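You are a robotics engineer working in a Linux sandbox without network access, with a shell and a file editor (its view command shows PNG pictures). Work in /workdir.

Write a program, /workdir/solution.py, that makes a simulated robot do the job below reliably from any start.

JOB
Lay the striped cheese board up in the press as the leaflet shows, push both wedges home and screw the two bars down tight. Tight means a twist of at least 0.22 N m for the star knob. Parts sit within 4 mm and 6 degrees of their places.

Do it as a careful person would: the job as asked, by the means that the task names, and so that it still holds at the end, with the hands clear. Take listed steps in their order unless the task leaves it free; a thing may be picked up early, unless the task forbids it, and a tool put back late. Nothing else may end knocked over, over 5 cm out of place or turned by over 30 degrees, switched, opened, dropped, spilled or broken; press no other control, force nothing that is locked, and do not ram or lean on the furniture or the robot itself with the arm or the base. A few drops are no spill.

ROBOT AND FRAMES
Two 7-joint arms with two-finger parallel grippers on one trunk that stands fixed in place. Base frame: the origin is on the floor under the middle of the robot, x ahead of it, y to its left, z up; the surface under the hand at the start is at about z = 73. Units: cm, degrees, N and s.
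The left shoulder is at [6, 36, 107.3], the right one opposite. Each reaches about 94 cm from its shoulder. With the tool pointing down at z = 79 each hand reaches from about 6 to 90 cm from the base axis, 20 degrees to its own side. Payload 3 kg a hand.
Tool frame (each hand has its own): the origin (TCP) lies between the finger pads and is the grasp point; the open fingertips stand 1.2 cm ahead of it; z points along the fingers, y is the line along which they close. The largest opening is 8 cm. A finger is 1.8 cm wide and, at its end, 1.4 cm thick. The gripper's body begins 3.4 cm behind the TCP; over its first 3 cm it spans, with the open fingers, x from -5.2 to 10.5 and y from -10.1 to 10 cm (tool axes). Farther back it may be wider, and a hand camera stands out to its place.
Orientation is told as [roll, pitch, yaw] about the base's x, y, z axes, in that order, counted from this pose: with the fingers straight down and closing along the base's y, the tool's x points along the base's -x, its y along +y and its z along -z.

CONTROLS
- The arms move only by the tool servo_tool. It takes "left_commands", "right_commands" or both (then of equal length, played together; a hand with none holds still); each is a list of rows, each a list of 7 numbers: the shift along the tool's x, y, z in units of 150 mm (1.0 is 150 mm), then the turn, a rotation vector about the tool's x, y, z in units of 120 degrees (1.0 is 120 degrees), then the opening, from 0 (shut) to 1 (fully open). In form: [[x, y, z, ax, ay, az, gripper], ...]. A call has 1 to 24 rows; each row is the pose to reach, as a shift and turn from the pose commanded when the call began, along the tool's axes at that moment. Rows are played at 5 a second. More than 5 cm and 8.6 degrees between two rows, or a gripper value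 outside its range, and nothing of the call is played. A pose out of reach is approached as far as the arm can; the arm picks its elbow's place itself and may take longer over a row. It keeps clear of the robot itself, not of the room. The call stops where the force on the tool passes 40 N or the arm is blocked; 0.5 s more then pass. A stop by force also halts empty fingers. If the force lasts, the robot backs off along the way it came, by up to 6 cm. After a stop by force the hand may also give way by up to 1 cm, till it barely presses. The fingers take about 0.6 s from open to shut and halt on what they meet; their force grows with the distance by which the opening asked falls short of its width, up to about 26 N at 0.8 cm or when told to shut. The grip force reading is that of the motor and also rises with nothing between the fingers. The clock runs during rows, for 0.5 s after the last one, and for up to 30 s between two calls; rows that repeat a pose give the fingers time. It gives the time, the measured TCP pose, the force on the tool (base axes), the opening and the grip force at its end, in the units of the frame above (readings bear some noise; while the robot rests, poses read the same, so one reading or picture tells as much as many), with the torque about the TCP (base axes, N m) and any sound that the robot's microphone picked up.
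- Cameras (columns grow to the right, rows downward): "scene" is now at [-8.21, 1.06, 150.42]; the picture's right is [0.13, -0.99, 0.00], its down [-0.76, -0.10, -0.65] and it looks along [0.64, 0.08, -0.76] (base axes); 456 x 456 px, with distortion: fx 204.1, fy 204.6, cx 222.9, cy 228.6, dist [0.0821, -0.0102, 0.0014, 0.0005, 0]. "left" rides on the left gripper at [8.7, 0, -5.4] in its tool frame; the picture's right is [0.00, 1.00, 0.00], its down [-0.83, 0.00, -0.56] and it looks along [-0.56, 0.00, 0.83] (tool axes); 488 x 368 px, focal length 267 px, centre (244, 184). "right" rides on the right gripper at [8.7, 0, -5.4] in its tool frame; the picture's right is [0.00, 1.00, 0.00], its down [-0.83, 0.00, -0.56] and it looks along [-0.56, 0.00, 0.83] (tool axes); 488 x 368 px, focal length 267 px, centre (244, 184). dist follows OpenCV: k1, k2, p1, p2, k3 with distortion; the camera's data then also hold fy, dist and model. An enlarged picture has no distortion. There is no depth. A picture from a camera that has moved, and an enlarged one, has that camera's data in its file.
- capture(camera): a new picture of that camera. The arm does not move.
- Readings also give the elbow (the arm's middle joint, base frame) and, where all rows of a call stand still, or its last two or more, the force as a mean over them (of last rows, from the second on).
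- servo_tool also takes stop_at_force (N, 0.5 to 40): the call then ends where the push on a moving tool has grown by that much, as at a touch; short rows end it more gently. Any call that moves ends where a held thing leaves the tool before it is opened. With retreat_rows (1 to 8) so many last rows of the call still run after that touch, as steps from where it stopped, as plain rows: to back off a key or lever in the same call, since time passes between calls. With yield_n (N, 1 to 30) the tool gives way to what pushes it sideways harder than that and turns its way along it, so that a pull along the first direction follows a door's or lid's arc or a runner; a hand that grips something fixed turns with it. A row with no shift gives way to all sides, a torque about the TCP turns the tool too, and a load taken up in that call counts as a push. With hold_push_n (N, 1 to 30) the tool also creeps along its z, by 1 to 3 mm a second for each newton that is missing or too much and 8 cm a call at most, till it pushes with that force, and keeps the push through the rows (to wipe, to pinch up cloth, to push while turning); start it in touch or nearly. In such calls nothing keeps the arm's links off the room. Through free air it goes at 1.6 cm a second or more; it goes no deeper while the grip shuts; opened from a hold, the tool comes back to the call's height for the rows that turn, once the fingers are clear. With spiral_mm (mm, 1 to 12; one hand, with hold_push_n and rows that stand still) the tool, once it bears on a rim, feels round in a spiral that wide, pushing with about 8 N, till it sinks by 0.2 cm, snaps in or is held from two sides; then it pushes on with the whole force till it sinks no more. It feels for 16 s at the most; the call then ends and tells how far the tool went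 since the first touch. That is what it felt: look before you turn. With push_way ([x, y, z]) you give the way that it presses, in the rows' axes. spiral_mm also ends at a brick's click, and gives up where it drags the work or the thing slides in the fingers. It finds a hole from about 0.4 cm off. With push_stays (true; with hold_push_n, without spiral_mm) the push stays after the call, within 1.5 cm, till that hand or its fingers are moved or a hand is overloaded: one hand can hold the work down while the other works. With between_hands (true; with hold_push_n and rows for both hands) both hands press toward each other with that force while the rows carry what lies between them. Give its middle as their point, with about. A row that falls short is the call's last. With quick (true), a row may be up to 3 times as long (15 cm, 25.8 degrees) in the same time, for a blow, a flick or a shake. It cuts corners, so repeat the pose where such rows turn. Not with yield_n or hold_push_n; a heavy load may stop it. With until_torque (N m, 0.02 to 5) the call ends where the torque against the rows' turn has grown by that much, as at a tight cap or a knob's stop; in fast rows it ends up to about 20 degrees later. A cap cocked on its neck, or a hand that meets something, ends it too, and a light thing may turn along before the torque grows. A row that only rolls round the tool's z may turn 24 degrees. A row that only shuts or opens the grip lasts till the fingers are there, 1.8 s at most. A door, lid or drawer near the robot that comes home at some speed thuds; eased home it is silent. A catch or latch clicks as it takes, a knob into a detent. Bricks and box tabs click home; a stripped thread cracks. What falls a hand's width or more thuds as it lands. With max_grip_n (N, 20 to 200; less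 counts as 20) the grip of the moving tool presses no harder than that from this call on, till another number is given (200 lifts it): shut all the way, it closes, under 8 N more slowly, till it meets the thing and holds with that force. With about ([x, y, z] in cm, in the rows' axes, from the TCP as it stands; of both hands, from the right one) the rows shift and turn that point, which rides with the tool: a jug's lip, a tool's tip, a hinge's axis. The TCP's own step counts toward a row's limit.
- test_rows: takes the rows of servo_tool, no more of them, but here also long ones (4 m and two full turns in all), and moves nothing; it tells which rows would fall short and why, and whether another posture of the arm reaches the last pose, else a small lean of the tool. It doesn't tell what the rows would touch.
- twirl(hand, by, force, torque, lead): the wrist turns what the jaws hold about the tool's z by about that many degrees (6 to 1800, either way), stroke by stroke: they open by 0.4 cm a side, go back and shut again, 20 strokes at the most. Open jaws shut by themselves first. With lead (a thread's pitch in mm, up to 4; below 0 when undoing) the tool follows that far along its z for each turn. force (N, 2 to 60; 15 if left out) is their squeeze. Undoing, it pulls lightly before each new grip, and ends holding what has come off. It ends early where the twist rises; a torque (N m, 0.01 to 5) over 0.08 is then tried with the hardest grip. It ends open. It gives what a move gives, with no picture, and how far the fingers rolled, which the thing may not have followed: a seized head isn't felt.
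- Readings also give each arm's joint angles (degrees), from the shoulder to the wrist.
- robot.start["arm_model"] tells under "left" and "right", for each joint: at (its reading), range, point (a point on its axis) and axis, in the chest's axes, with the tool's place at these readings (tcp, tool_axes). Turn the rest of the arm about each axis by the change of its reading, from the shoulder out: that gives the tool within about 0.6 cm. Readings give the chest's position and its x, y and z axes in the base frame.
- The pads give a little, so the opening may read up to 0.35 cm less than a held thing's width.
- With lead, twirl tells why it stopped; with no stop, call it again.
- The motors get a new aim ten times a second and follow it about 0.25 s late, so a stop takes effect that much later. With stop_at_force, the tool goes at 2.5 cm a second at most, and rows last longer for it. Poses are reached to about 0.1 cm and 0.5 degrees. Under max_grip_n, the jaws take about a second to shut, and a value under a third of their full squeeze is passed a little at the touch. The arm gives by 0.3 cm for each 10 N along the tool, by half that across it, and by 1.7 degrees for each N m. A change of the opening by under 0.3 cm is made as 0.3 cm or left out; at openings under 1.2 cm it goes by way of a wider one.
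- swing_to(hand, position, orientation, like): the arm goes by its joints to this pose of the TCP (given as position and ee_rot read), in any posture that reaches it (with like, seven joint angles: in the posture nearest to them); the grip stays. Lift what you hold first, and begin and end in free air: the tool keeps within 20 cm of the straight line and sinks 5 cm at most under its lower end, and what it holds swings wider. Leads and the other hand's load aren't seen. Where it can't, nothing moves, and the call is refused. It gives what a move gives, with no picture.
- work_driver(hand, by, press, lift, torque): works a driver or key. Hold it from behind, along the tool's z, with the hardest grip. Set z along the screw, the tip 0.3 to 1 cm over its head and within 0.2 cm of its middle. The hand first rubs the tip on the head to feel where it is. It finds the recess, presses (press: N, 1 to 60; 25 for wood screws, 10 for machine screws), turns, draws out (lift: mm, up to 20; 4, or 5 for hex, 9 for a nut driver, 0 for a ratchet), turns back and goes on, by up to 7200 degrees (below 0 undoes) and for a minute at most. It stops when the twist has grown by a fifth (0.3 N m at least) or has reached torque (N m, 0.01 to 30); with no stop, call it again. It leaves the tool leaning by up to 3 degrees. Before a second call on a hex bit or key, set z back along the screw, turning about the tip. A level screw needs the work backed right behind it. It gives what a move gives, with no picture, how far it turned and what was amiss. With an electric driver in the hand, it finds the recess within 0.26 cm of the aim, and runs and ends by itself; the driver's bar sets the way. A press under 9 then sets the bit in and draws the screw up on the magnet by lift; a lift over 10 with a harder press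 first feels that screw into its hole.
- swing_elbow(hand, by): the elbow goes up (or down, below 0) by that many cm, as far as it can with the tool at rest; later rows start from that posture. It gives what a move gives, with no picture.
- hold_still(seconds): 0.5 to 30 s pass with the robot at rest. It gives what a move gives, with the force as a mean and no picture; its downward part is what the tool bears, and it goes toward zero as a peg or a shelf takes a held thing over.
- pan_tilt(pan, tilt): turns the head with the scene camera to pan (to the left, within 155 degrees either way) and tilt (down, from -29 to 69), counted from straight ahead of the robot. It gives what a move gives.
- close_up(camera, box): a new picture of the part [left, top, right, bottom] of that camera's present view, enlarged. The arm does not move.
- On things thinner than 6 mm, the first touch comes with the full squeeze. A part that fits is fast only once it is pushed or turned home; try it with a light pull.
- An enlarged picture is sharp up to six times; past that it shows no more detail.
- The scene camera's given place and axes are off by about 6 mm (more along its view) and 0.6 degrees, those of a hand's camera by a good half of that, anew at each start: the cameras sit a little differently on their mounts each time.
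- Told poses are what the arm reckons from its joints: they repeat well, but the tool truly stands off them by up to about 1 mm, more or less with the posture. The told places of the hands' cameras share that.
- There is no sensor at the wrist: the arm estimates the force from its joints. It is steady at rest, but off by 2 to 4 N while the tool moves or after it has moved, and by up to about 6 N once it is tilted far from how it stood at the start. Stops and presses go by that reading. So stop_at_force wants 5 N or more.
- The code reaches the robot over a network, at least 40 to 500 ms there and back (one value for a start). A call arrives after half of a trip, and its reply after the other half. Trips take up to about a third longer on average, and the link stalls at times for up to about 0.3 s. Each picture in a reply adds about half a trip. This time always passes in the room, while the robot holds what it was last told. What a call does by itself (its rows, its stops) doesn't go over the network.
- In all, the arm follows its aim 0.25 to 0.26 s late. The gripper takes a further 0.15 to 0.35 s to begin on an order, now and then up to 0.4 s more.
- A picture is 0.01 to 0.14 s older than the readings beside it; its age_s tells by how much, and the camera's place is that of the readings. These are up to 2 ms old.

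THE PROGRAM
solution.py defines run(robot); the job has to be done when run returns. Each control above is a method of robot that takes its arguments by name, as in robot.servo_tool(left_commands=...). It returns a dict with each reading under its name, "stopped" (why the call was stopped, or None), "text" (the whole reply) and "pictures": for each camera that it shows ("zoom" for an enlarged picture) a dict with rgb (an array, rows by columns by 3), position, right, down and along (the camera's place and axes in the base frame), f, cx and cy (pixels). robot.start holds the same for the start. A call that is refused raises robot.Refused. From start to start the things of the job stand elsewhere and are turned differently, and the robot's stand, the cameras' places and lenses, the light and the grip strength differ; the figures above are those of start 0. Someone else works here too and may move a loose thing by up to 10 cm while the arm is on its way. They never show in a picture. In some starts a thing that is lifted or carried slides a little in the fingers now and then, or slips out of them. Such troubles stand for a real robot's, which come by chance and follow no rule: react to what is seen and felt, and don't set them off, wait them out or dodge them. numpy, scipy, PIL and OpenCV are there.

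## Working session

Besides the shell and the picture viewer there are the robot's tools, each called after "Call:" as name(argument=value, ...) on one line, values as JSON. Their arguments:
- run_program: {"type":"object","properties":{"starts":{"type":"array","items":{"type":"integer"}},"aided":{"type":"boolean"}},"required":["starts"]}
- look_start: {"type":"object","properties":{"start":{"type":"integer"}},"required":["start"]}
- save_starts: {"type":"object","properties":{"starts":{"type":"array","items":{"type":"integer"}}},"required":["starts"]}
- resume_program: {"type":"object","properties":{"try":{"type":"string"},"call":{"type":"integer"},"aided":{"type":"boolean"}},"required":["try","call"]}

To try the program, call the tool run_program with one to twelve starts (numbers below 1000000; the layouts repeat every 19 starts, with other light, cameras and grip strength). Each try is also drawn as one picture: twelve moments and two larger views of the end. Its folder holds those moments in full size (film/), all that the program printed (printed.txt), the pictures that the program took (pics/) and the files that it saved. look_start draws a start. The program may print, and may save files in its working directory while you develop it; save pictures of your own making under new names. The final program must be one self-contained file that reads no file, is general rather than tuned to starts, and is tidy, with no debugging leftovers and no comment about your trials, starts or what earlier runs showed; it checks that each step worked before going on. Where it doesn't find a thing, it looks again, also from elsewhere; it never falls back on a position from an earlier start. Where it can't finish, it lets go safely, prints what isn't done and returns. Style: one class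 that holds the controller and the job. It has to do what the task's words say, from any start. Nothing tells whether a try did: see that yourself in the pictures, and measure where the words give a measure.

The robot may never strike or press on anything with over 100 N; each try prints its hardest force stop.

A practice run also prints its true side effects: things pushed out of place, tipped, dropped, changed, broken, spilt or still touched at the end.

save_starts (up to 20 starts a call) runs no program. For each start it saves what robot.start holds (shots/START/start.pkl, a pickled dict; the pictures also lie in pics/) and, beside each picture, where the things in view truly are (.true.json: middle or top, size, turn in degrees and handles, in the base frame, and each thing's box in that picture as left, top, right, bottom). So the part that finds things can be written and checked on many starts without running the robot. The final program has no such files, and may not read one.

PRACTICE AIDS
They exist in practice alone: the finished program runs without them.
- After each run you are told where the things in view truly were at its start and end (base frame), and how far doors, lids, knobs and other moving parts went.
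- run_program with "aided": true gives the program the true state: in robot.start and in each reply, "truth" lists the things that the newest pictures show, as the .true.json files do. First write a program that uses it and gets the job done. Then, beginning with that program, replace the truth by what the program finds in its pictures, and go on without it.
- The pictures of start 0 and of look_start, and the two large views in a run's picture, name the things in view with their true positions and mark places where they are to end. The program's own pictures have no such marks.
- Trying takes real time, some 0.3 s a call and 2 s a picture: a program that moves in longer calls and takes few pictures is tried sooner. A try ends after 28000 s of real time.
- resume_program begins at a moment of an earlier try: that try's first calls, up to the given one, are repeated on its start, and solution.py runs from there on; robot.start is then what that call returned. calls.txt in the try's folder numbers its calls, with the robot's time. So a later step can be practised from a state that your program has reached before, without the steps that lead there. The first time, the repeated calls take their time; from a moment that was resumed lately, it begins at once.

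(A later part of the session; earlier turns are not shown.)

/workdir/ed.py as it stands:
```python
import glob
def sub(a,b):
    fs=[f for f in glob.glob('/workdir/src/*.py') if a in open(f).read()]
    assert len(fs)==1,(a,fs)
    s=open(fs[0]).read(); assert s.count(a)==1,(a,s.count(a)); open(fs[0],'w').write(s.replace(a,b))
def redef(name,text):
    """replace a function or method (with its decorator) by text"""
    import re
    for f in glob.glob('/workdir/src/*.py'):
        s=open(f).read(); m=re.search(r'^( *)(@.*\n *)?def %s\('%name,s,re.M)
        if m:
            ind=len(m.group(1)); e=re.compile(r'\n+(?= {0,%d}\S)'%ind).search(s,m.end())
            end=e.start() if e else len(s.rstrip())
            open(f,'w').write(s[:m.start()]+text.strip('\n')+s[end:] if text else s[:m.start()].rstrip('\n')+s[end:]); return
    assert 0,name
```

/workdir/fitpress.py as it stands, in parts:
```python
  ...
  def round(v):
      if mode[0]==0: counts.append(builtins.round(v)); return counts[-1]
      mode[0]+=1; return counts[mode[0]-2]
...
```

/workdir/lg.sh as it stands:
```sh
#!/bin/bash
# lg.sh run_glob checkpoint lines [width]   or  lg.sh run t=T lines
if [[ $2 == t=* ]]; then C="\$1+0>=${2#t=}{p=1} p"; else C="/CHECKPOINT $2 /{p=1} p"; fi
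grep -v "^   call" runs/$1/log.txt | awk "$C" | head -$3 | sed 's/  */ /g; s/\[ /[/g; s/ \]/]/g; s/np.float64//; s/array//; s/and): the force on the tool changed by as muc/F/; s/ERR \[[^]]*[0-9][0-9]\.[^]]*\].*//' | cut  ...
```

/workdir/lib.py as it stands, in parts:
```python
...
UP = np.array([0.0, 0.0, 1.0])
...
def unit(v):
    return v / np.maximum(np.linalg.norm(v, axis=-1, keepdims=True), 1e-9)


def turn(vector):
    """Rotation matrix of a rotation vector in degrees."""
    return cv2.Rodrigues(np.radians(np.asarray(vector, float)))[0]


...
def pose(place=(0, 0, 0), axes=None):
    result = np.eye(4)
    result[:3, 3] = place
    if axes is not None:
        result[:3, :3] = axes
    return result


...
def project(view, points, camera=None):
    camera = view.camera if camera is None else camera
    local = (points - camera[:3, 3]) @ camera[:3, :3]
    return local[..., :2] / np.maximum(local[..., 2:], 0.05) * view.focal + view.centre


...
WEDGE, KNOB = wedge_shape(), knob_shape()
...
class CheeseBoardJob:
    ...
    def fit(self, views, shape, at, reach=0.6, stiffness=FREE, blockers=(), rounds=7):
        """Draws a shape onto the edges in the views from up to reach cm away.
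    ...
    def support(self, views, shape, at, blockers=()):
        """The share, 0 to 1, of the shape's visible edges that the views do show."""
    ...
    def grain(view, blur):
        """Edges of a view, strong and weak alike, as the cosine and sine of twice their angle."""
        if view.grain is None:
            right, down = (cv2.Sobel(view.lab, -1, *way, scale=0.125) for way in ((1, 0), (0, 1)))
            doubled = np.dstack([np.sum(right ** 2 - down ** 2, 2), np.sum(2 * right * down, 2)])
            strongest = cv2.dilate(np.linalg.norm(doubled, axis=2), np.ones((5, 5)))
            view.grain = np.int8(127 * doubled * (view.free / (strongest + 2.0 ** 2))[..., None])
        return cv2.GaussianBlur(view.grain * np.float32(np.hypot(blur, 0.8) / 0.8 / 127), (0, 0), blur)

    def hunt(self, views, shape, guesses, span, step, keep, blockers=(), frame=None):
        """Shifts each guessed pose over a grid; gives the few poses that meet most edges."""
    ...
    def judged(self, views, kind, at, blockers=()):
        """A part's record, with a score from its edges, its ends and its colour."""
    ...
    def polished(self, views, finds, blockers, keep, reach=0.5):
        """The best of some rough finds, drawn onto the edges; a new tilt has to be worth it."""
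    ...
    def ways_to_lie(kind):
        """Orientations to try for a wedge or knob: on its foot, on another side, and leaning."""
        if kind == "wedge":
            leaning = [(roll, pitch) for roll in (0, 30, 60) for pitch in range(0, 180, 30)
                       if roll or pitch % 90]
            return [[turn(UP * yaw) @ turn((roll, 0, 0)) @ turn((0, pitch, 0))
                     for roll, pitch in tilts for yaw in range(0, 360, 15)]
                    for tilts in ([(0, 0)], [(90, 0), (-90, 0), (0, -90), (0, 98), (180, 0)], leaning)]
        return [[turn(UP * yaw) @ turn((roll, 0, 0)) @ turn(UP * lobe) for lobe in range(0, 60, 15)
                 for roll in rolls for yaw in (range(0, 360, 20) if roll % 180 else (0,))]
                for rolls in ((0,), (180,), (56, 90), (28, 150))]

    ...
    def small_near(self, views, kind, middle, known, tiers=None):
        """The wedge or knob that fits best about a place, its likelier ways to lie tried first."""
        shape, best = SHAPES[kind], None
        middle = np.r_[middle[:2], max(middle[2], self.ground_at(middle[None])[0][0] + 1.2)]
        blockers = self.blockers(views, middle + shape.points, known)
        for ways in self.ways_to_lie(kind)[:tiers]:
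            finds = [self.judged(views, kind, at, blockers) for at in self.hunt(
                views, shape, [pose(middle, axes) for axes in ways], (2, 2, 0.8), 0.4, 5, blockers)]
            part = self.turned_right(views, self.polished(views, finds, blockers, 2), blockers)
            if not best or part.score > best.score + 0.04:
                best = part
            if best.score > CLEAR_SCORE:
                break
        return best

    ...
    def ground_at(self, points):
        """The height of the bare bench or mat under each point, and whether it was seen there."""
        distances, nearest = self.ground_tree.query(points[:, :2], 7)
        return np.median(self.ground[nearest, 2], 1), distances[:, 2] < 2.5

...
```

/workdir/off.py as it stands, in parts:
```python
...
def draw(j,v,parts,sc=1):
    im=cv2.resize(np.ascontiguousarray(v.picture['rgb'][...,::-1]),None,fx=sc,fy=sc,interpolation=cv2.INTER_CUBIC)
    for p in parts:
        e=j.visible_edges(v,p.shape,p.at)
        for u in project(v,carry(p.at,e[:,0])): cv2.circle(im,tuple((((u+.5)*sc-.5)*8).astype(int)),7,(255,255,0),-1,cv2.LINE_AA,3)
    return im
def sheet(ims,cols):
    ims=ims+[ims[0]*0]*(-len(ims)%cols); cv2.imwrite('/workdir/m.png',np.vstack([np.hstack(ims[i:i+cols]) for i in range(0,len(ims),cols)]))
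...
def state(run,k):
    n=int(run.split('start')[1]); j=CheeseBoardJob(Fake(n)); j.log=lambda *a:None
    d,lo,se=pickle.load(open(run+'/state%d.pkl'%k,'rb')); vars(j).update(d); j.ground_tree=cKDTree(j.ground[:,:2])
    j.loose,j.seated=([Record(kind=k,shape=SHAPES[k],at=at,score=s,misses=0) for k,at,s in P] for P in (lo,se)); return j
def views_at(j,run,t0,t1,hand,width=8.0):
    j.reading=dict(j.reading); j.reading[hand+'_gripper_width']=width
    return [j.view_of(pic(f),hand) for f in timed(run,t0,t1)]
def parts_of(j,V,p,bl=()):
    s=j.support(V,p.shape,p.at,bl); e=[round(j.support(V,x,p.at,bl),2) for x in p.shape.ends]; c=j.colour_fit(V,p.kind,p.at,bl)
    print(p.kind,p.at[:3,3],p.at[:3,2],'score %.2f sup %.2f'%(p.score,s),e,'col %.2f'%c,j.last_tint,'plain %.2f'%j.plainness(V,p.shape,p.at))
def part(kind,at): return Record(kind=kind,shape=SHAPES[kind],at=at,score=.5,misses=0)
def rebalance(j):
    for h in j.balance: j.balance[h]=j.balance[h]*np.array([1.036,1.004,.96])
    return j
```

View /workdir/m.png

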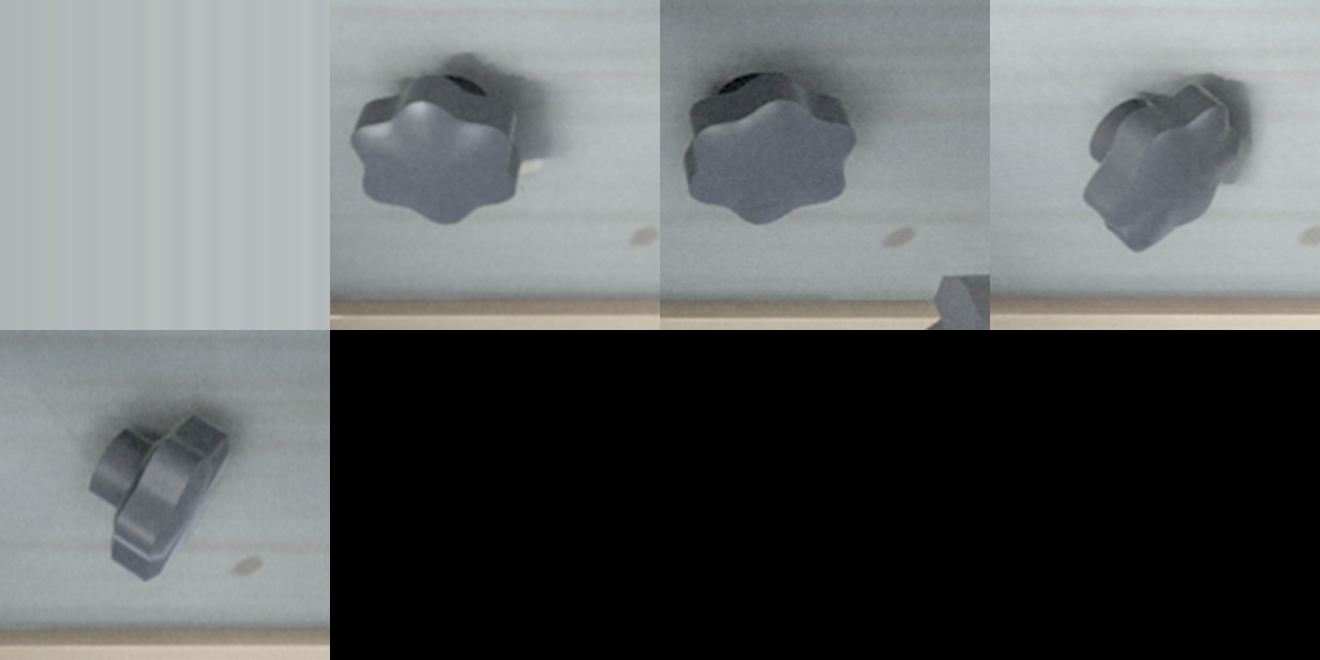

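```bash
cd /workdir && cat > t38.py <<'E'
from off import *
run='runs/021_start9'; j=rebalance(state(run,18)); VV=views_at(j,run,1990,2060,'left')
ims=[]
for V,c in ((VV[1:3],np.array([94.3,39,76.3])),(VV[3:5],np.array([94.3,37.5,76.3]))):
    R=[]
    for dz in (-1.6,-.8,0,.8):
      ways=[pose(c+UP*dz,turn(UP*y)@turn((90,0,0))@turn(UP*l)) for y in range(0,360,10) for l in range(0,60,10)]
      for at in j.hunt(V,KNOB,ways,(3,3,.4),.2,3):
        a=j.judged(V,'knob',at); at2=j.fit(V,KNOB,at,.3); p=j.judged(V,'knob',at2); p.sup=j.support(V,KNOB,at2); R.append(p); print(dz,at[:3,3],at[:3,2],'%.2f'%a.score,end=' -> '); parts_of(j,V,p)
    p=max(R,key=lambda p:p.sup)
    for v in V:
        u=(project(v,p.at[:3,3])*3).astype(int); ims.append(np.uint8(255*(draw(j,v,[p],3)[u[1]-180:u[1]+180,u[0]-180:u[0]+180]/255.)**.55))
sheet(ims,4)
E
time python3 t38.py | cut -c1-200
```

```text
-1.6 [95.5 36.4 75.1] [-0.98 -0.17  0.  ] 0.12 -> knob [95.37 36.46 75.27] [-0.98 -0.2   0.01] score 0.19 sup 0.37 [] col 0.94 [ 3.59 -0.   -0.07] plain 1.00
-1.6 [95.5 36.2 75.1] [-1.  0.  0.] 0.11 -> knob [95.46 36.21 75.22] [-1.   -0.01 -0.01] score 0.16 sup 0.36 [] col 0.93 [ 3.59  0.   -0.07] plain 1.00
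-1.6 [95.5 36.4 75.1] [-0.98 -0.17  0.  ] 0.12 -> knob [95.53 36.39 75.09] [-0.98 -0.18  0.04] score 0.12 sup 0.34 [] col 0.93 [ 3.59 -0.   -0.07] plain 1.00
-0.8 [95.3 36.4 75.3] [-0.98 -0.17  0.  ] 0.18 -> knob [95.34 36.47 75.3 ] [-0.98 -0.2   0.01] score 0.20 sup 0.38 [] col 0.94 [ 3.58  0.   -0.08] plain 1.00
-0.8 [95.3 36.2 75.3] [-1.  0.  0.] 0.17 -> knob [95.29 36.21 75.35] [-1.   -0.02  0.02] score 0.19 sup 0.37 [] col 0.93 [ 3.59 -0.   -0.07] plain 1.00
-0.8 [95.3 36.4 75.3] [-0.98 -0.17  0.  ] 0.15 -> knob [95.41 36.43 75.21] [-0.98 -0.19  0.03] score 0.16 sup 0.36 [] col 0.94 [ 3.58  0.   -0.07] plain 1.00
0 [94.7 36.  75.9] [-0.98  0.17  0.  ] 0.28 -> knob [94.89 35.96 75.73] [-0.97  0.24  0.01] score 0.29 sup 0.35 [] col 0.90 [ 3.58  0.   -0.08] plain 1.00
0 [94.7 36.  75.9] [-0.94  0.34  0.  ] 0.30 -> knob [94.87 35.91 75.74] [-0.95  0.33  0.01] score 0.32 sup 0.37 [] col 0.90 [ 3.58  0.   -0.08] plain 1.00
0 [94.7 36.4 75.9] [-0.98 -0.17  0.  ] 0.26 -> knob [95.06 36.39 75.55] [-0.99 -0.16  0.05] score 0.23 sup 0.34 [] col 0.92 [ 3.58  0.01 -0.08] plain 1.00
0.8 [96.3 39.  76.7] [-0.94 -0.34  0.  ] 0.11 -> knob [96.31 38.98 76.76] [-0.93 -0.37 -0.01] score 0.12 sup 0.22 [] col 0.24 [ 4.16 -0.03  0.06] plain 1.00
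0.8 [93.7 36.4 76.7] [-0.98  0.17  0.  ] 0.26 -> knob [94.14 36.29 76.32] [-0.99  0.17 -0.02] score 0.34 sup 0.36 [] col 0.92 [ 3.58  0.01 -0.08] plain 1.00
0.8 [96.5 37.8 76.7] [-0.98 -0.17  0.  ] 0.10 -> knob [96.44 37.84 76.68] [-0.98 -0.21  0.06] score 0.12 sup 0.20 [] col 0.35 [ 4.15 -0.03  0.06] plain 0.99
-1.6 [95.7 37.9 74.3] [-0.94 -0.34  0.  ] 0.00 -> knob [95.66 37.82 74.35] [-0.95 -0.31 -0.04] score 0.00 sup 0.32 [] col 0.92 [ 3.46 -0.01 -0.02] plain 0.99
-1.6 [95.9 37.7 74.3] [-0.98 -0.17  0.  ] 0.00 -> knob [96.   37.76 74.22] [-0.98 -0.2   0.03] score 0.00 sup 0.33 [] col 0.91 [ 3.58  0.   -0.01] plain 0.98
-1.6 [95.9 37.7 74.3] [-0.94 -0.34  0.  ] 0.00 -> knob [95.94 37.72 74.27] [-0.95 -0.32 -0.04] score 0.00 sup 0.29 [] col 0.92 [ 3.52  0.   -0.01] plain 0.98
-0.8 [97.3 40.3 75.9] [-0.98 -0.17  0.  ] 0.07 -> knob [97.22 40.25 75.94] [-0.98 -0.22  0.04] score 0.08 sup 0.22 [] col 0.19 [ 4.19 -0.02  0.07] plain 1.00
-0.8 [97.3 40.3 75.9] [-0.94 -0.34  0.  ] 0.08 -> knob [97.2  40.3  75.94] [-0.97 -0.25  0.03] score 0.07 sup 0.22 [] col 0.19 [ 4.19 -0.03  0.07] plain 1.00
-0.8 [97.3 40.3 75.9] [-0.94 -0.34  0.  ] 0.07 -> knob [97.22 40.28 75.92] [-0.96 -0.27  0.09] score 0.08 sup 0.23 [] col 0.19 [ 4.19 -0.02  0.07] plain 1.00
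0 [97.3 40.3 75.9] [-0.94 -0.34  0.  ] 0.07 -> knob [97.22 40.28 75.92] [-0.96 -0.27  0.09] score 0.08 sup 0.23 [] col 0.19 [ 4.19 -0.02  0.07] plain 1.00
0 [97.1 40.3 76.1] [-0.98 -0.17  0.  ] 0.09 -> knob [97.22 40.23 76.07] [-0.98 -0.21  0.  ] score 0.10 sup 0.24 [] col 0.19 [ 4.19 -0.03  0.07] plain 1.00
0 [97.3 40.3 75.9] [-0.94 -0.34  0.  ] 0.08 -> knob [97.2  40.3  75.94] [-0.97 -0.25  0.03] score 0.07 sup 0.22 [] col 0.19 [ 4.19 -0.03  0.07] plain 1.00
0.8 [96.3 40.1 76.7] [-0.94 -0.34  0.  ] 0.11 -> knob [96.46 40.06 76.63] [-0.94 -0.35  0.02] score 0.12 sup 0.23 [] col 0.19 [ 4.19 -0.03  0.07] plain 1.00
0.8 [96.3 40.1 76.7] [-0.98 -0.17  0.  ] 0.10 -> knob [96.65 40.02 76.45] [-0.99 -0.12  0.03] score 0.11 sup 0.22 [] col 0.19 [ 4.18 -0.02  0.07] plain 1.00
0.8 [95.9 40.1 76.9] [-0.87 -0.5   0.  ] 0.11 -> knob [95.85 40.11 76.99] [-0.85 -0.52 -0.01] score 0.11 sup 0.22 [] col 0.19 [ 4.18 -0.03  0.06] plain 1.00
real	0m25.635s
user	0m27.687s
sys	0m1.335s
```

View /workdir/m.png

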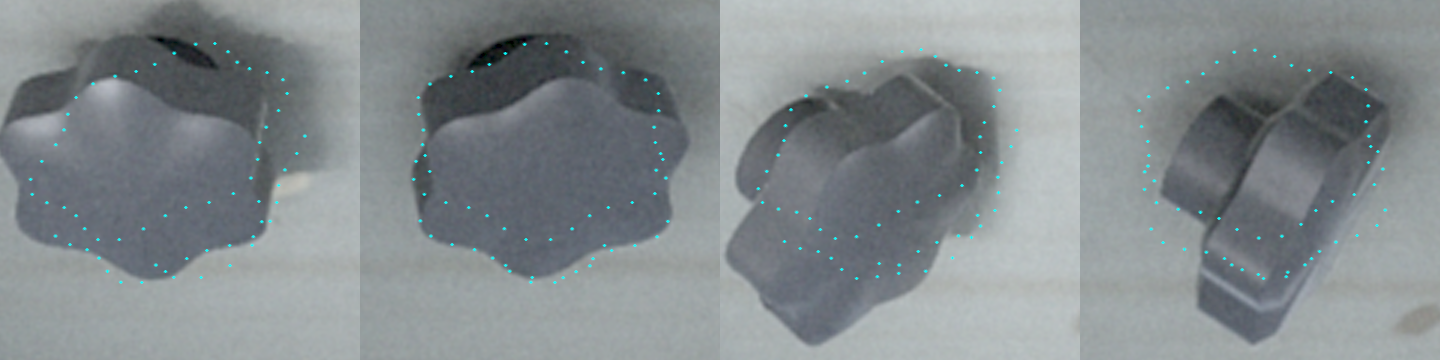

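```bash
cd /workdir && cat > t38.py <<'E'
from off import *
run='runs/021_start9'; j=rebalance(state(run,18)); VV=views_at(j,run,1990,2060,'left')
ims=[]
V,c=VV[3:5],np.array([94.3,37.5,76.3])
R=[]
for roll in (40,50,60,70):
      ways=[pose(c,turn(UP*y)@turn((roll,0,0))@turn(UP*l)) for y in range(140,200,10) for l in range(0,60,10)]
      for at in j.hunt(V,KNOB,ways,(2,2,2),.2,2):
        a=j.judged(V,'knob',at); at2=j.fit(V,KNOB,at,.3); p=j.judged(V,'knob',at2); p.sup=j.support(V,KNOB,at2); R.append(p); print(roll,at[:3,3],at[:3,2],'%.2f'%a.score,end=' -> '); parts_of(j,V,p)
p=max(R,key=lambda p:p.sup)
for v in V:
        u=(project(v,p.at[:3,3])*3).astype(int); ims.append(np.uint8(255*(draw(j,v,[p],3)[u[1]-180:u[1]+180,u[0]-180:u[0]+180]/255.)**.55))
sheet(ims,2); print(j.ground_at(c[None]))
E
time python3 t38.py | cut -c1-200
```

```text
40 [93.7 37.7 75.7] [0.11 0.63 0.77] 0.25 -> knob [93.61 37.68 75.92] [0.12 0.65 0.75] score 0.31 sup 0.35 [] col 0.80 [ 4.   -0.02  0.03] plain 1.00
40 [94.9 37.3 74.7] [-0.11  0.63  0.77] 0.15 -> knob [94.98 37.29 74.72] [-0.16  0.63  0.76] score 0.17 sup 0.36 [] col 0.93 [ 3.61  0.   -0.03] plain 0.99
50 [94.5 37.3 75.7] [0.13 0.75 0.64] 0.51 -> knob [94.55 37.28 75.77] [0.11 0.77 0.63] score 0.62 sup 0.64 [] col 0.95 [ 3.63  0.01 -0.03] plain 1.00
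50 [94.5 37.3 75.7] [0.   0.77 0.64] 0.37 -> knob [94.54 37.28 75.77] [0.11 0.77 0.62] score 0.62 sup 0.64 [] col 0.95 [ 3.63  0.01 -0.03] plain 1.00
60 [94.1 37.7 77.1] [0.3  0.81 0.5 ] 0.27 -> knob [94.1  37.69 77.14] [0.27 0.82 0.5 ] score 0.28 sup 0.37 [] col 0.60 [ 4.17 -0.03  0.06] plain 1.00
60 [93.9 37.9 76.9] [0.3  0.81 0.5 ] 0.25 -> knob [93.83 37.95 76.82] [0.25 0.84 0.48] score 0.31 sup 0.39 [] col 0.64 [ 4.14 -0.03  0.06] plain 1.00
70 [96.3 38.1 75.1] [0.6  0.72 0.34] 0.04 -> knob [96.29 38.14 75.12] [0.6  0.73 0.33] score 0.04 sup 0.26 [] col 0.38 [ 4.04 -0.01  0.02] plain 0.98
70 [93.1 37.9 76.9] [0.32 0.88 0.34] 0.26 -> knob [92.96 37.97 77.04] [0.28 0.87 0.41] score 0.29 sup 0.36 [] col 0.70 [ 4.09 -0.03  0.06] plain 1.00
(array([74.39]), array([ True]))
real	0m4.072s
user	0m4.247s
sys	0m0.290s
```

View /workdir/m.png

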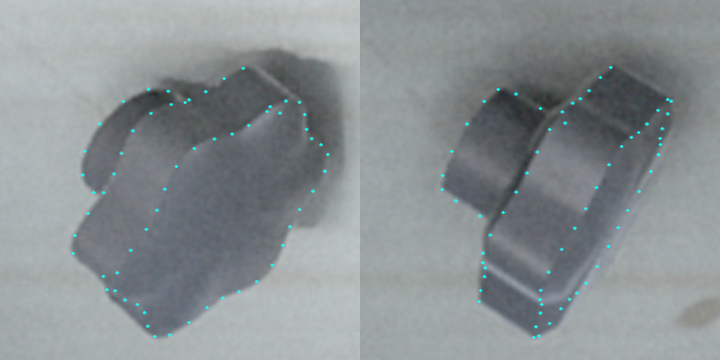

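```bash
cd /workdir && cat > p3.py <<'E'
from ed import *
sub('''        return [[turn(UP * yaw) @ turn((roll, 0, 0)) @ turn(UP * lobe) for lobe in range(0, 60, 15)
                 for roll in rolls for yaw in (range(0, 360, 20) if roll % 180 else (0,))]
                for rolls in ((0,), (180,), (56, 90), (28, 150))]''','''        tiers = (([0], range(0, 60, 10), [0]), ([180], range(0, 60, 10), [0]),
                 ([51, 90], range(0, 360, 8), [0]), ([28, 150], range(0, 360, 20), [0, 15, 30, 45]))
        return [[turn(UP * yaw) @ turn((roll, 0, 0)) @ turn(UP * lobe)
                 for roll, yaw, lobe in itertools.product(*tier)] for tier in tiers]''')
E
python3 p3.py; cat t36.py; cat >> t38.py <<'E'
p=j.small_near(V,'knob',np.array([93.,36,75.5]),[]); parts_of(j,V,p)
E
python3 t38.py | tail -1; cat t33.py t13.py
```

```text
from off import *
ims=[]
for run,k,t0,t1,h,c in [(10,18,1762,1769,'left',(91.24,34.68,74.36)),(10,18,1810,1819,'right',(40,-25.9,73.2)),(1,16,1740,1747,'right',(67,-22.05,74.35)),(1,16,1840,1848,'right',(60.9,-25.24,74.3)),(18,18,2540,2547.5,'left',(56.7,17.13,74.35)),(9,18,2020,2027,'left',(95,37.4,75)),(1,16,1640,1655,'right',(73.18,-38.52,75.3)),(6,18,1579,1584,'right',(52.9,-20.6,75.3)),(17,18,1740,1747,'left',(91,52.8,75.3)),(11,15,1643,1648.5,'right',(72.26,-39.6,75.1))]:
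    run='runs/021_start%d'%run; j=rebalance(state(run,k)); V=views_at(j,run,t0,t1,h)[-2:]
    p=j.small_near(V,'knob',np.array(c),j.seated,3); bl=j.solids(j.seated); parts_of(j,V,p,bl)
    q=j.polished(V,[j.judged(V,'knob',p.at@KNOB.look_alikes[1],bl)],bl,1,.4); print('     ',end=''); parts_of(j,V,q,bl)
    for v in V:
        u=(project(v,p.at[:3,3])*1.5).astype(int); im=cv2.copyMakeBorder(draw(j,v,[p],1.5),130,130,130,130,0); ims.append(im[u[1]:u[1]+260,u[0]:u[0]+260])
sheet(ims,7)
knob [94.62 37.67 75.76] [-0. -0. -1.] score 0.21 sup 0.23 [] col 0.84 [ 3.86  0.   -0.03] plain 0.99
from off import *
rng=np.random.default_rng(0)
cases=[('runs/021_start9',18,None),('runs/021_start11',15,(94.1,33)),('runs/018_start5',0,(94.3,33)),('runs/021_start11',15,'dev'),('runs/021_start18',18,'press')]
for run,k,c in cases:
    j=state(run,k)
    if c=='dev': p=part('knob',pose((72.26,-39.63,75.11),np.column_stack([unit(np.array([.86,.46,.23])),unit(np.cross([.01,-.47,.88],[.86,.46,.23])),unit(np.array([.01,-.47,.88]))]))); j.clutter=j.clutter[j.unexplained(j.clutter,[p],1.1)]
    elif c=='press': p=part('knob',pose((56.7,17.13,75.35),turn((180,0,0))))
    else: p=min([p for p in j.loose if p.kind=='knob'],key=lambda p:np.linalg.norm(p.at[:2,3]-(c or (0,0))))
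    j.loose=[p]; ob=j.obstacles(p.at[:3,3],34,p); h=j.nearest_hand(p.at); R=[]; t=time.time(); nc=0
    print(run,p.at[:3,3],j.press[:3,3],j.far_edge,len(ob.points),j.shoulder[h])
    S=[s for s in p.shape.stances if (p.at@s)[2,2]>.68]
    for i in range(20000):
        skew,cant,pitch,off,aside=rng.uniform(-1,1,5)*(30,32,58,.8,1.7); depth=rng.uniform(.75,1.5)
        g=j.grasp_in(p.shape,S[i%len(S)],off,depth,pitch,(cant,0,skew)); tool=p.at@g.tool@pose((0,aside,0))
        if j.stretch(h,tool)>WRIST_REACH or not j.comfortable(h,tool): continue
        nc+=1
        if nc>2500: break
        o=min(j.span(p.shape,inverse(g.tool))+.6+2*abs(aside),8)
        care=0
        for cr in (.4,1,1.7,2.5):
            if j.headroom(tool,o,ob,cr)<=0: break
            care=cr
        if care: R.append((care,skew,cant,pitch,off,aside,depth,j.heading(h,tool)[0],*j.heading(h,tool)[1][:2],j.stretch(h,tool)))
    R=np.array(R).reshape(-1,11); print('  n',i,nc,Counter(R[:,0].tolist()),'%.0fs'%(time.time()-t))
    if len(R): print(R[np.argsort(-R[:,0]*3+(R[:,2]/12)**2+2*abs(R[:,4])+abs(R[:,5]))[:4]].round(1))
from off import *
for run in sys.argv[1:]:
    j=load3(run); steps=j.plan(); print(run)
    for step in steps:
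        t=time.time(); P=[p for p in j.loose if p.kind==step.kind]
        if not P: print('  none',step.kind); continue
        G=[j.plan_grasp(p,step) for p in P]; k=np.argmin([g.cost+.03*np.linalg.norm((p.at-j.press@step.seat)[:3,3]) if g else 40 for g,p in zip(G,P)]); g,p=G[k],P[k]
        j.loose=[q for q in j.loose if q is not p]
        for rep in range(3):
            if not g: print('  NO GRASP',p.kind,p.at[:3,3]); break
            y,l,_=j.heading(g.hand,p.at@g.tool)
            if g.cost>1 or rep: print('  ',p.kind,p.at[:3,3],g.hand,'cost %.1f yaw %.0f'%(g.cost,y),l[:2].round(),g.grip[:3,3],'%.1f %.1fs'%(g.opening,time.time()-t))
            if j.placing(g.hand,g,step) is not None: break
            j.held=g
            for at in j.resting_poses(step):
                if j.headroom(at@inverse(g.grip),g.width+1,j.obstacles(at[:3,3],34))>0: break
            else: print('      NO ROOM'); break
            print('      aside',at[:3,3],at[:3,2],j.heading(g.hand,at@inverse(g.grip))[1][:2].round()); p.at=levelled(at,20); j.held=None; g=j.plan_grasp(p,step)
        p.at=j.press@step.seat; j.seated.append(p)
```

```bash
cd /workdir && python3 t36.py > a.out; cat > p3.py <<'E'
from ed import *
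sub('''        return cv2.GaussianBlur(view.grain * np.float32(np.hypot(blur, 0.8) / 0.8 / 127), (0, 0), blur)''',
'''        grain = view.grain * np.float32(np.hypot(blur, 0.8) / 0.8 / 127)
        return cv2.GaussianBlur(grain, (0, 0), blur) - cv2.blur(grain, (2 * round(5 * blur) + 1,) * 2)''')
sub('''"""Edges of a view, strong and weak alike, as the cosine and sine of twice their angle."""''','''"""Edges that stand out in a view, as the cosine and sine of twice their angle."""''')
E
python3 p3.py; python3 t38.py | tail -1; python3 t36.py > b.out; paste -d'\n' <(grep -v '^ ' a.out | cut -c1-80) <(grep -v '^ ' b.out| cut -c1-80); cat t11.py par.sh
```

```text
knob [94.25 37.56 75.41] [0.17 0.76 0.63] score 0.34 sup 0.36 [] col 0.94 [ 3.62  0.01 -0.02] plain 0.99
knob [91.24 34.68 75.41] [ 0.  0. -1.] score 0.71 sup 0.71 [] col 0.98 [ 3.45  0
knob [91.24 34.68 75.41] [ 0.  0. -1.] score 0.71 sup 0.71 [] col 0.98 [ 3.45  0
knob [ 40.02 -25.93  74.24] [ 0. -0. -1.] score 0.52 sup 0.74 [] col 0.49 [4.36 
knob [ 40.02 -25.93  74.24] [ 0. -0. -1.] score 0.52 sup 0.74 [] col 0.49 [4.36 
knob [ 66.99 -22.05  75.38] [ 0. -0. -1.] score 0.69 sup 0.69 [] col 0.99 [ 3.75
knob [ 66.99 -22.05  75.38] [ 0. -0. -1.] score 0.69 sup 0.69 [] col 0.99 [ 3.75
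knob [ 60.91 -25.25  75.32] [ 0.  0. -1.] score 0.62 sup 0.71 [] col 0.80 [4.03 
knob [ 60.91 -25.25  75.32] [ 0.  0. -1.] score 0.62 sup 0.71 [] col 0.80 [4.03 
knob [56.71 17.14 75.39] [ 0.  0. -1.] score 0.65 sup 0.68 [] col 0.93 [3.65 0.0
knob [56.71 17.14 75.39] [ 0.  0. -1.] score 0.65 sup 0.68 [] col 0.93 [3.65 0.0
knob [94.32 37.33 75.77] [0.11 0.77 0.63] score 0.37 sup 0.38 [] col 0.95 [ 3.62
knob [94.39 37.38 75.67] [0.12 0.77 0.63] score 0.38 sup 0.40 [] col 0.95 [ 3.61
knob [ 73.18 -38.52  75.32] [-0.  0.  1.] score 0.62 sup 0.65 [] col 0.94 [ 3.77
knob [ 73.18 -38.52  75.32] [-0.  0.  1.] score 0.62 sup 0.65 [] col 0.94 [ 3.77
knob [ 52.91 -20.58  75.33] [-0.  0.  1.] score 0.74 sup 0.76 [] col 0.95 [ 3.79
knob [ 52.91 -20.58  75.33] [-0.  0.  1.] score 0.74 sup 0.76 [] col 0.95 [ 3.79
knob [91.02 52.8  75.36] [-0. -0.  1.] score 0.69 sup 0.70 [] col 0.98 [ 3.46  0
knob [91.02 52.8  75.36] [-0. -0.  1.] score 0.69 sup 0.70 [] col 0.98 [ 3.46  0
knob [ 71.23 -41.24  75.9 ] [-0.65  0.76 -0.  ] score 0.30 sup 0.38 [] col 0.68 
knob [ 72.9  -40.    75.02] [-0. -0. -1.] score 0.20 sup 0.29 [] col 0.51 [3.75 
from off import *
for run in sys.argv[1:]:
    j,V,T=load(run); t=time.time(); E,S=j.relief(V); t1=time.time()
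    pickle.dump((E,S,[v.heights.astype(np.float32) for v in V]),open(run+'/relief.pkl','wb'))
    D=j.take_stock(V,S); print([(p.kind,p.at[:3,3].round(1),round(p.score,2)) for p in j.without_doubles([p for p in D if j.missing()[p.kind]],j.known())]); j.loose+=[p for p in j.without_doubles([p for p in D if j.missing()[p.kind]],j.known()) if p.score>.5]; t2=time.time(); j.map_ground(S); j.map_clutter(E,S)
    print(run,'%.0f %.0f %.0f'%(t1-t,t2-t1,time.time()-t2),len(E),len(S),len(j.clutter),j.far_edge,j.missing())
    compare(j,V,[p for p in j.loose if p.kind!='knob'],T,BEAMS+('wedge',))
    print([ (p.at[:3,3].round(1),round(p.score,2)) for p in j.loose if p.kind=='knob'])
    pickle.dump(dict(press=j.press,loose=[(p.kind,p.at,p.score) for p in j.loose],ground=j.ground,far_edge=j.far_edge,clutter=j.clutter),open(run+'/stock.pkl','wb'))
    cv2.imwrite(run+'/clutter.png',np.hstack([topview(np.vstack([j.clutter]+[carry(p.at,p.shape.skin) for p in j.loose])),topview(j.ground)]))
#!/bin/bash
# par.sh script runs... : two at a time
s=$1; shift; printf '%s\n' "$@" | xargs -P2 -I{} sh -c "python3 $s {} > {}/out.txt 2>&1"; for r in "$@"; do cat $r/out.txt; done
```

```bash
cd /workdir && cat > p3.py <<'E'
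from ed import *
sub('''            finds = [self.judged(views, kind, at, blockers) for at in self.hunt(
                views, shape, [pose(middle, axes) for axes in ways], (2, 2, 0.8), 0.4, 5, blockers)]
''','''            guesses = [pose(middle, axes) for axes in ways]
            for span, step, keep in (((2, 2, 0.8), 0.4, 12), ((0.45,) * 3, 0.15, 5)):
                guesses = self.hunt(views, shape, guesses, span, step, keep, blockers)
            finds = [self.judged(views, kind, at, blockers) for at in guesses]
''')
E
python3 p3.py; python3 t38.py | tail -1; sed -i 's/j.seated,3)/j.seated)/' t36.py;  time python3 t36.py > b.out; grep -v '^ ' b.out| cut -c1-80
```

```text
knob [93.84 37.41 75.82] [0.18 0.76 0.63] score 0.36 sup 0.38 [] col 0.94 [ 3.65  0.01 -0.02] plain 0.99
knob [91.24 34.68 75.41] [ 0.  0. -1.] score 0.71 sup 0.71 [] col 0.98 [ 3.45  0
knob [ 40.02 -25.93  74.24] [ 0. -0. -1.] score 0.52 sup 0.74 [] col 0.49 [4.36 
knob [ 66.99 -22.05  75.38] [ 0. -0. -1.] score 0.69 sup 0.69 [] col 0.99 [ 3.75
knob [ 60.91 -25.25  75.32] [ 0. -0. -1.] score 0.62 sup 0.71 [] col 0.80 [4.03 
knob [56.71 17.14 75.39] [ 0. -0. -1.] score 0.65 sup 0.68 [] col 0.93 [3.65 0.0
knob [94.55 37.28 75.77] [0.11 0.77 0.62] score 0.61 sup 0.64 [] col 0.95 [ 3.63
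knob [ 73.18 -38.52  75.32] [-0.  0.  1.] score 0.62 sup 0.65 [] col 0.94 [ 3.77
knob [ 52.91 -20.58  75.33] [-0.  0.  1.] score 0.74 sup 0.76 [] col 0.95 [ 3.79
knob [91.02 52.8  75.36] [-0. -0.  1.] score 0.69 sup 0.70 [] col 0.98 [ 3.46  0
knob [ 71.73 -38.89  76.58] [ 0.33 -0.94 -0.  ] score 0.27 sup 0.39 [] col 0.61 
real	0m14.505s
user	0m14.400s
sys	0m0.120s
```

```bash
cd /workdir && cat > p3.py <<'E'
from ed import *
sub('''((0.45,) * 3, 0.15, 5)):''','''((0.9, 0.9, 0.45), 0.15, 5)):''')
E
python3 p3.py; python3 t38.py | tail -1;  time python3 t36.py > b.out; grep -v '^ ' b.out| cut -c1-80 | tail -5; cat > t39.py <<'E'
from off import *
run='runs/021_start11'; j=rebalance(state(run,15)); V=views_at(j,run,1643,1648.5,'right')[-2:]
p=part('knob',pose((72.26,-39.63,75.11),np.column_stack([unit(np.array([.86,.46,.23])),unit(np.cross([.01,-.47,.88],[.86,.46,.23])),unit(np.array([.01,-.47,.88]))])))
for v in V: q=j.polished([v],[p],(),1); parts_of(j,[v],q); print(v.camera[:3,3])
sheet([draw(j,v,[p],1) for v in V],2)
E
python3 t39.py
```

```text
knob [93.84 37.41 75.82] [0.18 0.76 0.63] score 0.36 sup 0.38 [] col 0.94 [ 3.65  0.01 -0.02] plain 0.99
knob [94.55 37.28 75.77] [0.11 0.77 0.62] score 0.62 sup 0.64 [] col 0.95 [ 3.63
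knob [ 73.18 -38.52  75.32] [-0.  0.  1.] score 0.62 sup 0.65 [] col 0.94 [ 3.77
knob [ 52.91 -20.58  75.33] [-0.  0.  1.] score 0.74 sup 0.76 [] col 0.95 [ 3.79
knob [91.02 52.8  75.36] [-0. -0.  1.] score 0.69 sup 0.70 [] col 0.98 [ 3.46  0
knob [ 72.19 -38.86  75.97] [ 0.16 -0.99  0.  ] score 0.27 sup 0.35 [] col 0.71 
knob [ 71.82 -40.1   76.05] [-0.01 -0.47  0.88] score 0.09 sup 0.43 [] col 0.36 [ 3.67  0.04 -0.15] plain 0.33
[ 64.43 -46.47  94.15]
knob [ 72.28 -39.66  75.04] [ 0.01 -0.47  0.88] score 0.65 sup 0.73 [] col 0.83 [3.67 0.03 0.04] plain 1.00
[ 64.47 -32.13  94.09]
real	0m13.351s
user	0m13.254s
sys	0m0.116s
```

View /workdir/m.png

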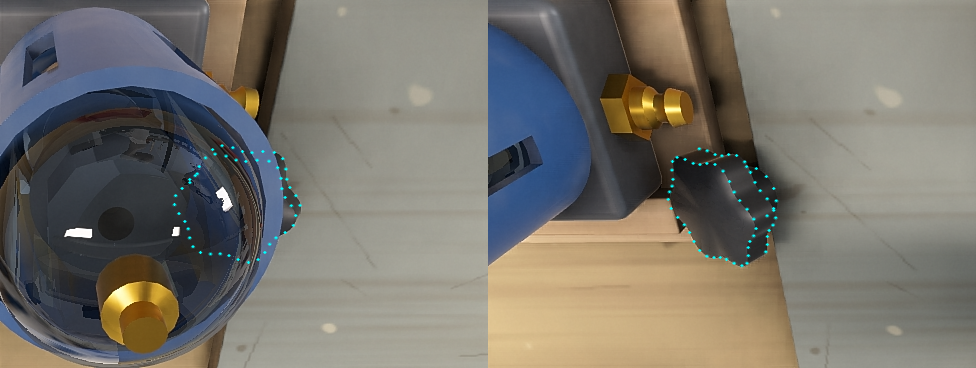

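```bash
cd /workdir && ./lg.sh 021_start17 18 60 150 | grep -v joints | tail -32; grep -A12 -m1 twirl runs/021_start17/calls.txt | head -5; cat t35.py | head -30
```

```text
1811 inspected knob [54.15 -9.99 75.42] [0.97 0.25 0.] [-0. -0.01 1.] 0.57 
1817 last look right [0.04 0.02 0.] 0.67 cost 0.07 rot [0.3, -0.1, 74.5] grip [0. 0. 0.7]
1824 closed 3.48 3.56 [0.09 0.01 0.09]
1825 load 3.48 [0.61 0.49 0.3 0.31] [-0.04 -0.02 -0.03] [-0. -0.49 0.] 
1827 load 3.48 [0.53 0.43 0.53 0.22] [0.01 -0.01 0.] [-0. -0.27 -0.] 
1827 aim right [0.16 -0.01 0.] -0.25 0.6
1832 down 0.02 [0.01 -0.03] [0.6 1. 0.2] F
1900 twirl 1060.0 [-0.06 0.05 1.09] -28.1 None
1966 twirl 609.0 [-0.1 -0.02 0.88] -2.7 the twist at the wrist rose to the torque asked for
1973 press right [66.1 11.16 76.94] -0.36 0.61
1973 confirm knob [0.15 0.07 0.09] [-0. 0. -30.6] 0.54 
1973 CHECKPOINT 19 call 917
1984 press left [66.13 11.25 76.94] -0.2 0.53
2006 twirl 1.0 [0.04 0.04 0.83] 10.5 the twist at the wrist rose to the torque asked for
2019 press right [66.14 11.17 76.94] -0.19 0.58
2058 twirl 173.0 [-0.08 -0.03 0.82] 11.0 the twist at the wrist rose to the torque asked for
2070 press left [66.11 11.23 76.94] -0.35 0.54
2092 twirl 1.0 [0.04 -0.09 0.78] 27.7 the twist at the wrist rose to the torque asked for
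2106 press right [66.13 11.11 76.94] -0.45 0.56
2131 twirl 27.0 [0.02 0.06 0.83] 36.5 the twist at the wrist rose to the torque asked for
2144 press left [66.06 11.2 76.94] -0.31 0.56
2168 twirl 15.0 [0.06 0.2 0.76] 45.9 the twist at the wrist rose to the torque asked for
2182 press right [66.09 11.13 76.94] -0.46 0.59
2206 twirl 19.0 [-0.14 -0.15 0.8] 43.8 the twist at the wrist rose to the torque asked for
2209 straighten left [-66.0, -39.7, 41.4, 151.8, 28.4, 63.3, -45.4]
2211 straightened [-29.6, -30.3, 7.1, 153.2, 4.2, 56.9, -25.8] None
2221 press left [65.84 11.2 76.94] -0.46 0.55
2245 twirl 15.0 [0.04 -0. 0.78] 41.3 the twist at the wrist rose to the torque asked for
2248 straighten right [-60.2, -36.6, 36.1, 151.9, 23.8, 61.1, -41.8]
2250 straightened [-29.5, -30.4, 7.0, 153.3, 4.2, 56.7, -25.7] None
2260 press right [65.83 11.13 76.94] -0.28 0.56
2282 twirl 1.0 [0.05 -0.07 0.75] 44.2 the twist at the wrist rose to the torque asked for
780 1247.9 s twirl
781 1320.5 s twirl
782 1321.7 s servo_tool
783 1323.3 s servo_tool
784 1326.8 s servo_tool
from off import *
def tri(pairs):
    A=np.zeros((3,3));b=np.zeros(3)
    for v,px in pairs:
        d=rays(v,np.array(px,float)*v.lab.shape[1]/440); M=np.eye(3)-np.outer(d,d); A+=M; b+=M@v.camera[:3,3]
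    return np.linalg.solve(A,b)
run='runs/021_start11'; j=state(run,15); g=lambda n,h='right':j.view_of(pic(run+'/pics/'+n),h)
a,b,c=g('1095_zoom.png'),g('1087_right.png'),g('1099_right.png')
print([v.camera[:3,3] for v in (a,b,c)])
print('black dot',tri([(a,(984-880,866-664)),(b,(1187-880,1100-996)),(c,(1533-1320,1077-996))]))
P=j.clutter[np.linalg.norm(j.clutter[:,:2]-(68.8,-44.6),axis=1)<6]; print(len(P),np.sort(P[:,2])[::-8])
print(P[P[:,2]>80].min(0),P[P[:,2]>80].max(0))
run='runs/021_start18'; j=state(run,18); a,b=g('1336_zoom.png','left'),g('1338_zoom.png','left')
print('ledge corner',carry(inverse(j.press),on_level(a,np.array([158,722-664])*a.lab.shape[1]/440,j.press[2,3]-.1)))
fs=picfiles('runs/021_start11'); 
j=state('runs/021_start11',0); V=[j.view_of(pic(f),'right') for f in fs[:64] if 'right' in f]; W=j.best_views(V,np.array([[68.8,-44.6,z] for z in (76,85,95)]),6)
ims=[]
for v in W:
    im=np.ascontiguousarray(v.picture['rgb'][...,::-1])
    for z in range(74,100,2): cv2.circle(im,tuple(project(v,np.array([68.8,-44.6,z])).astype(int)),2,(0,0,255) if z%10==0 else (255,255,0),-1)
    ims.append(im)
sheet(ims,3)
```

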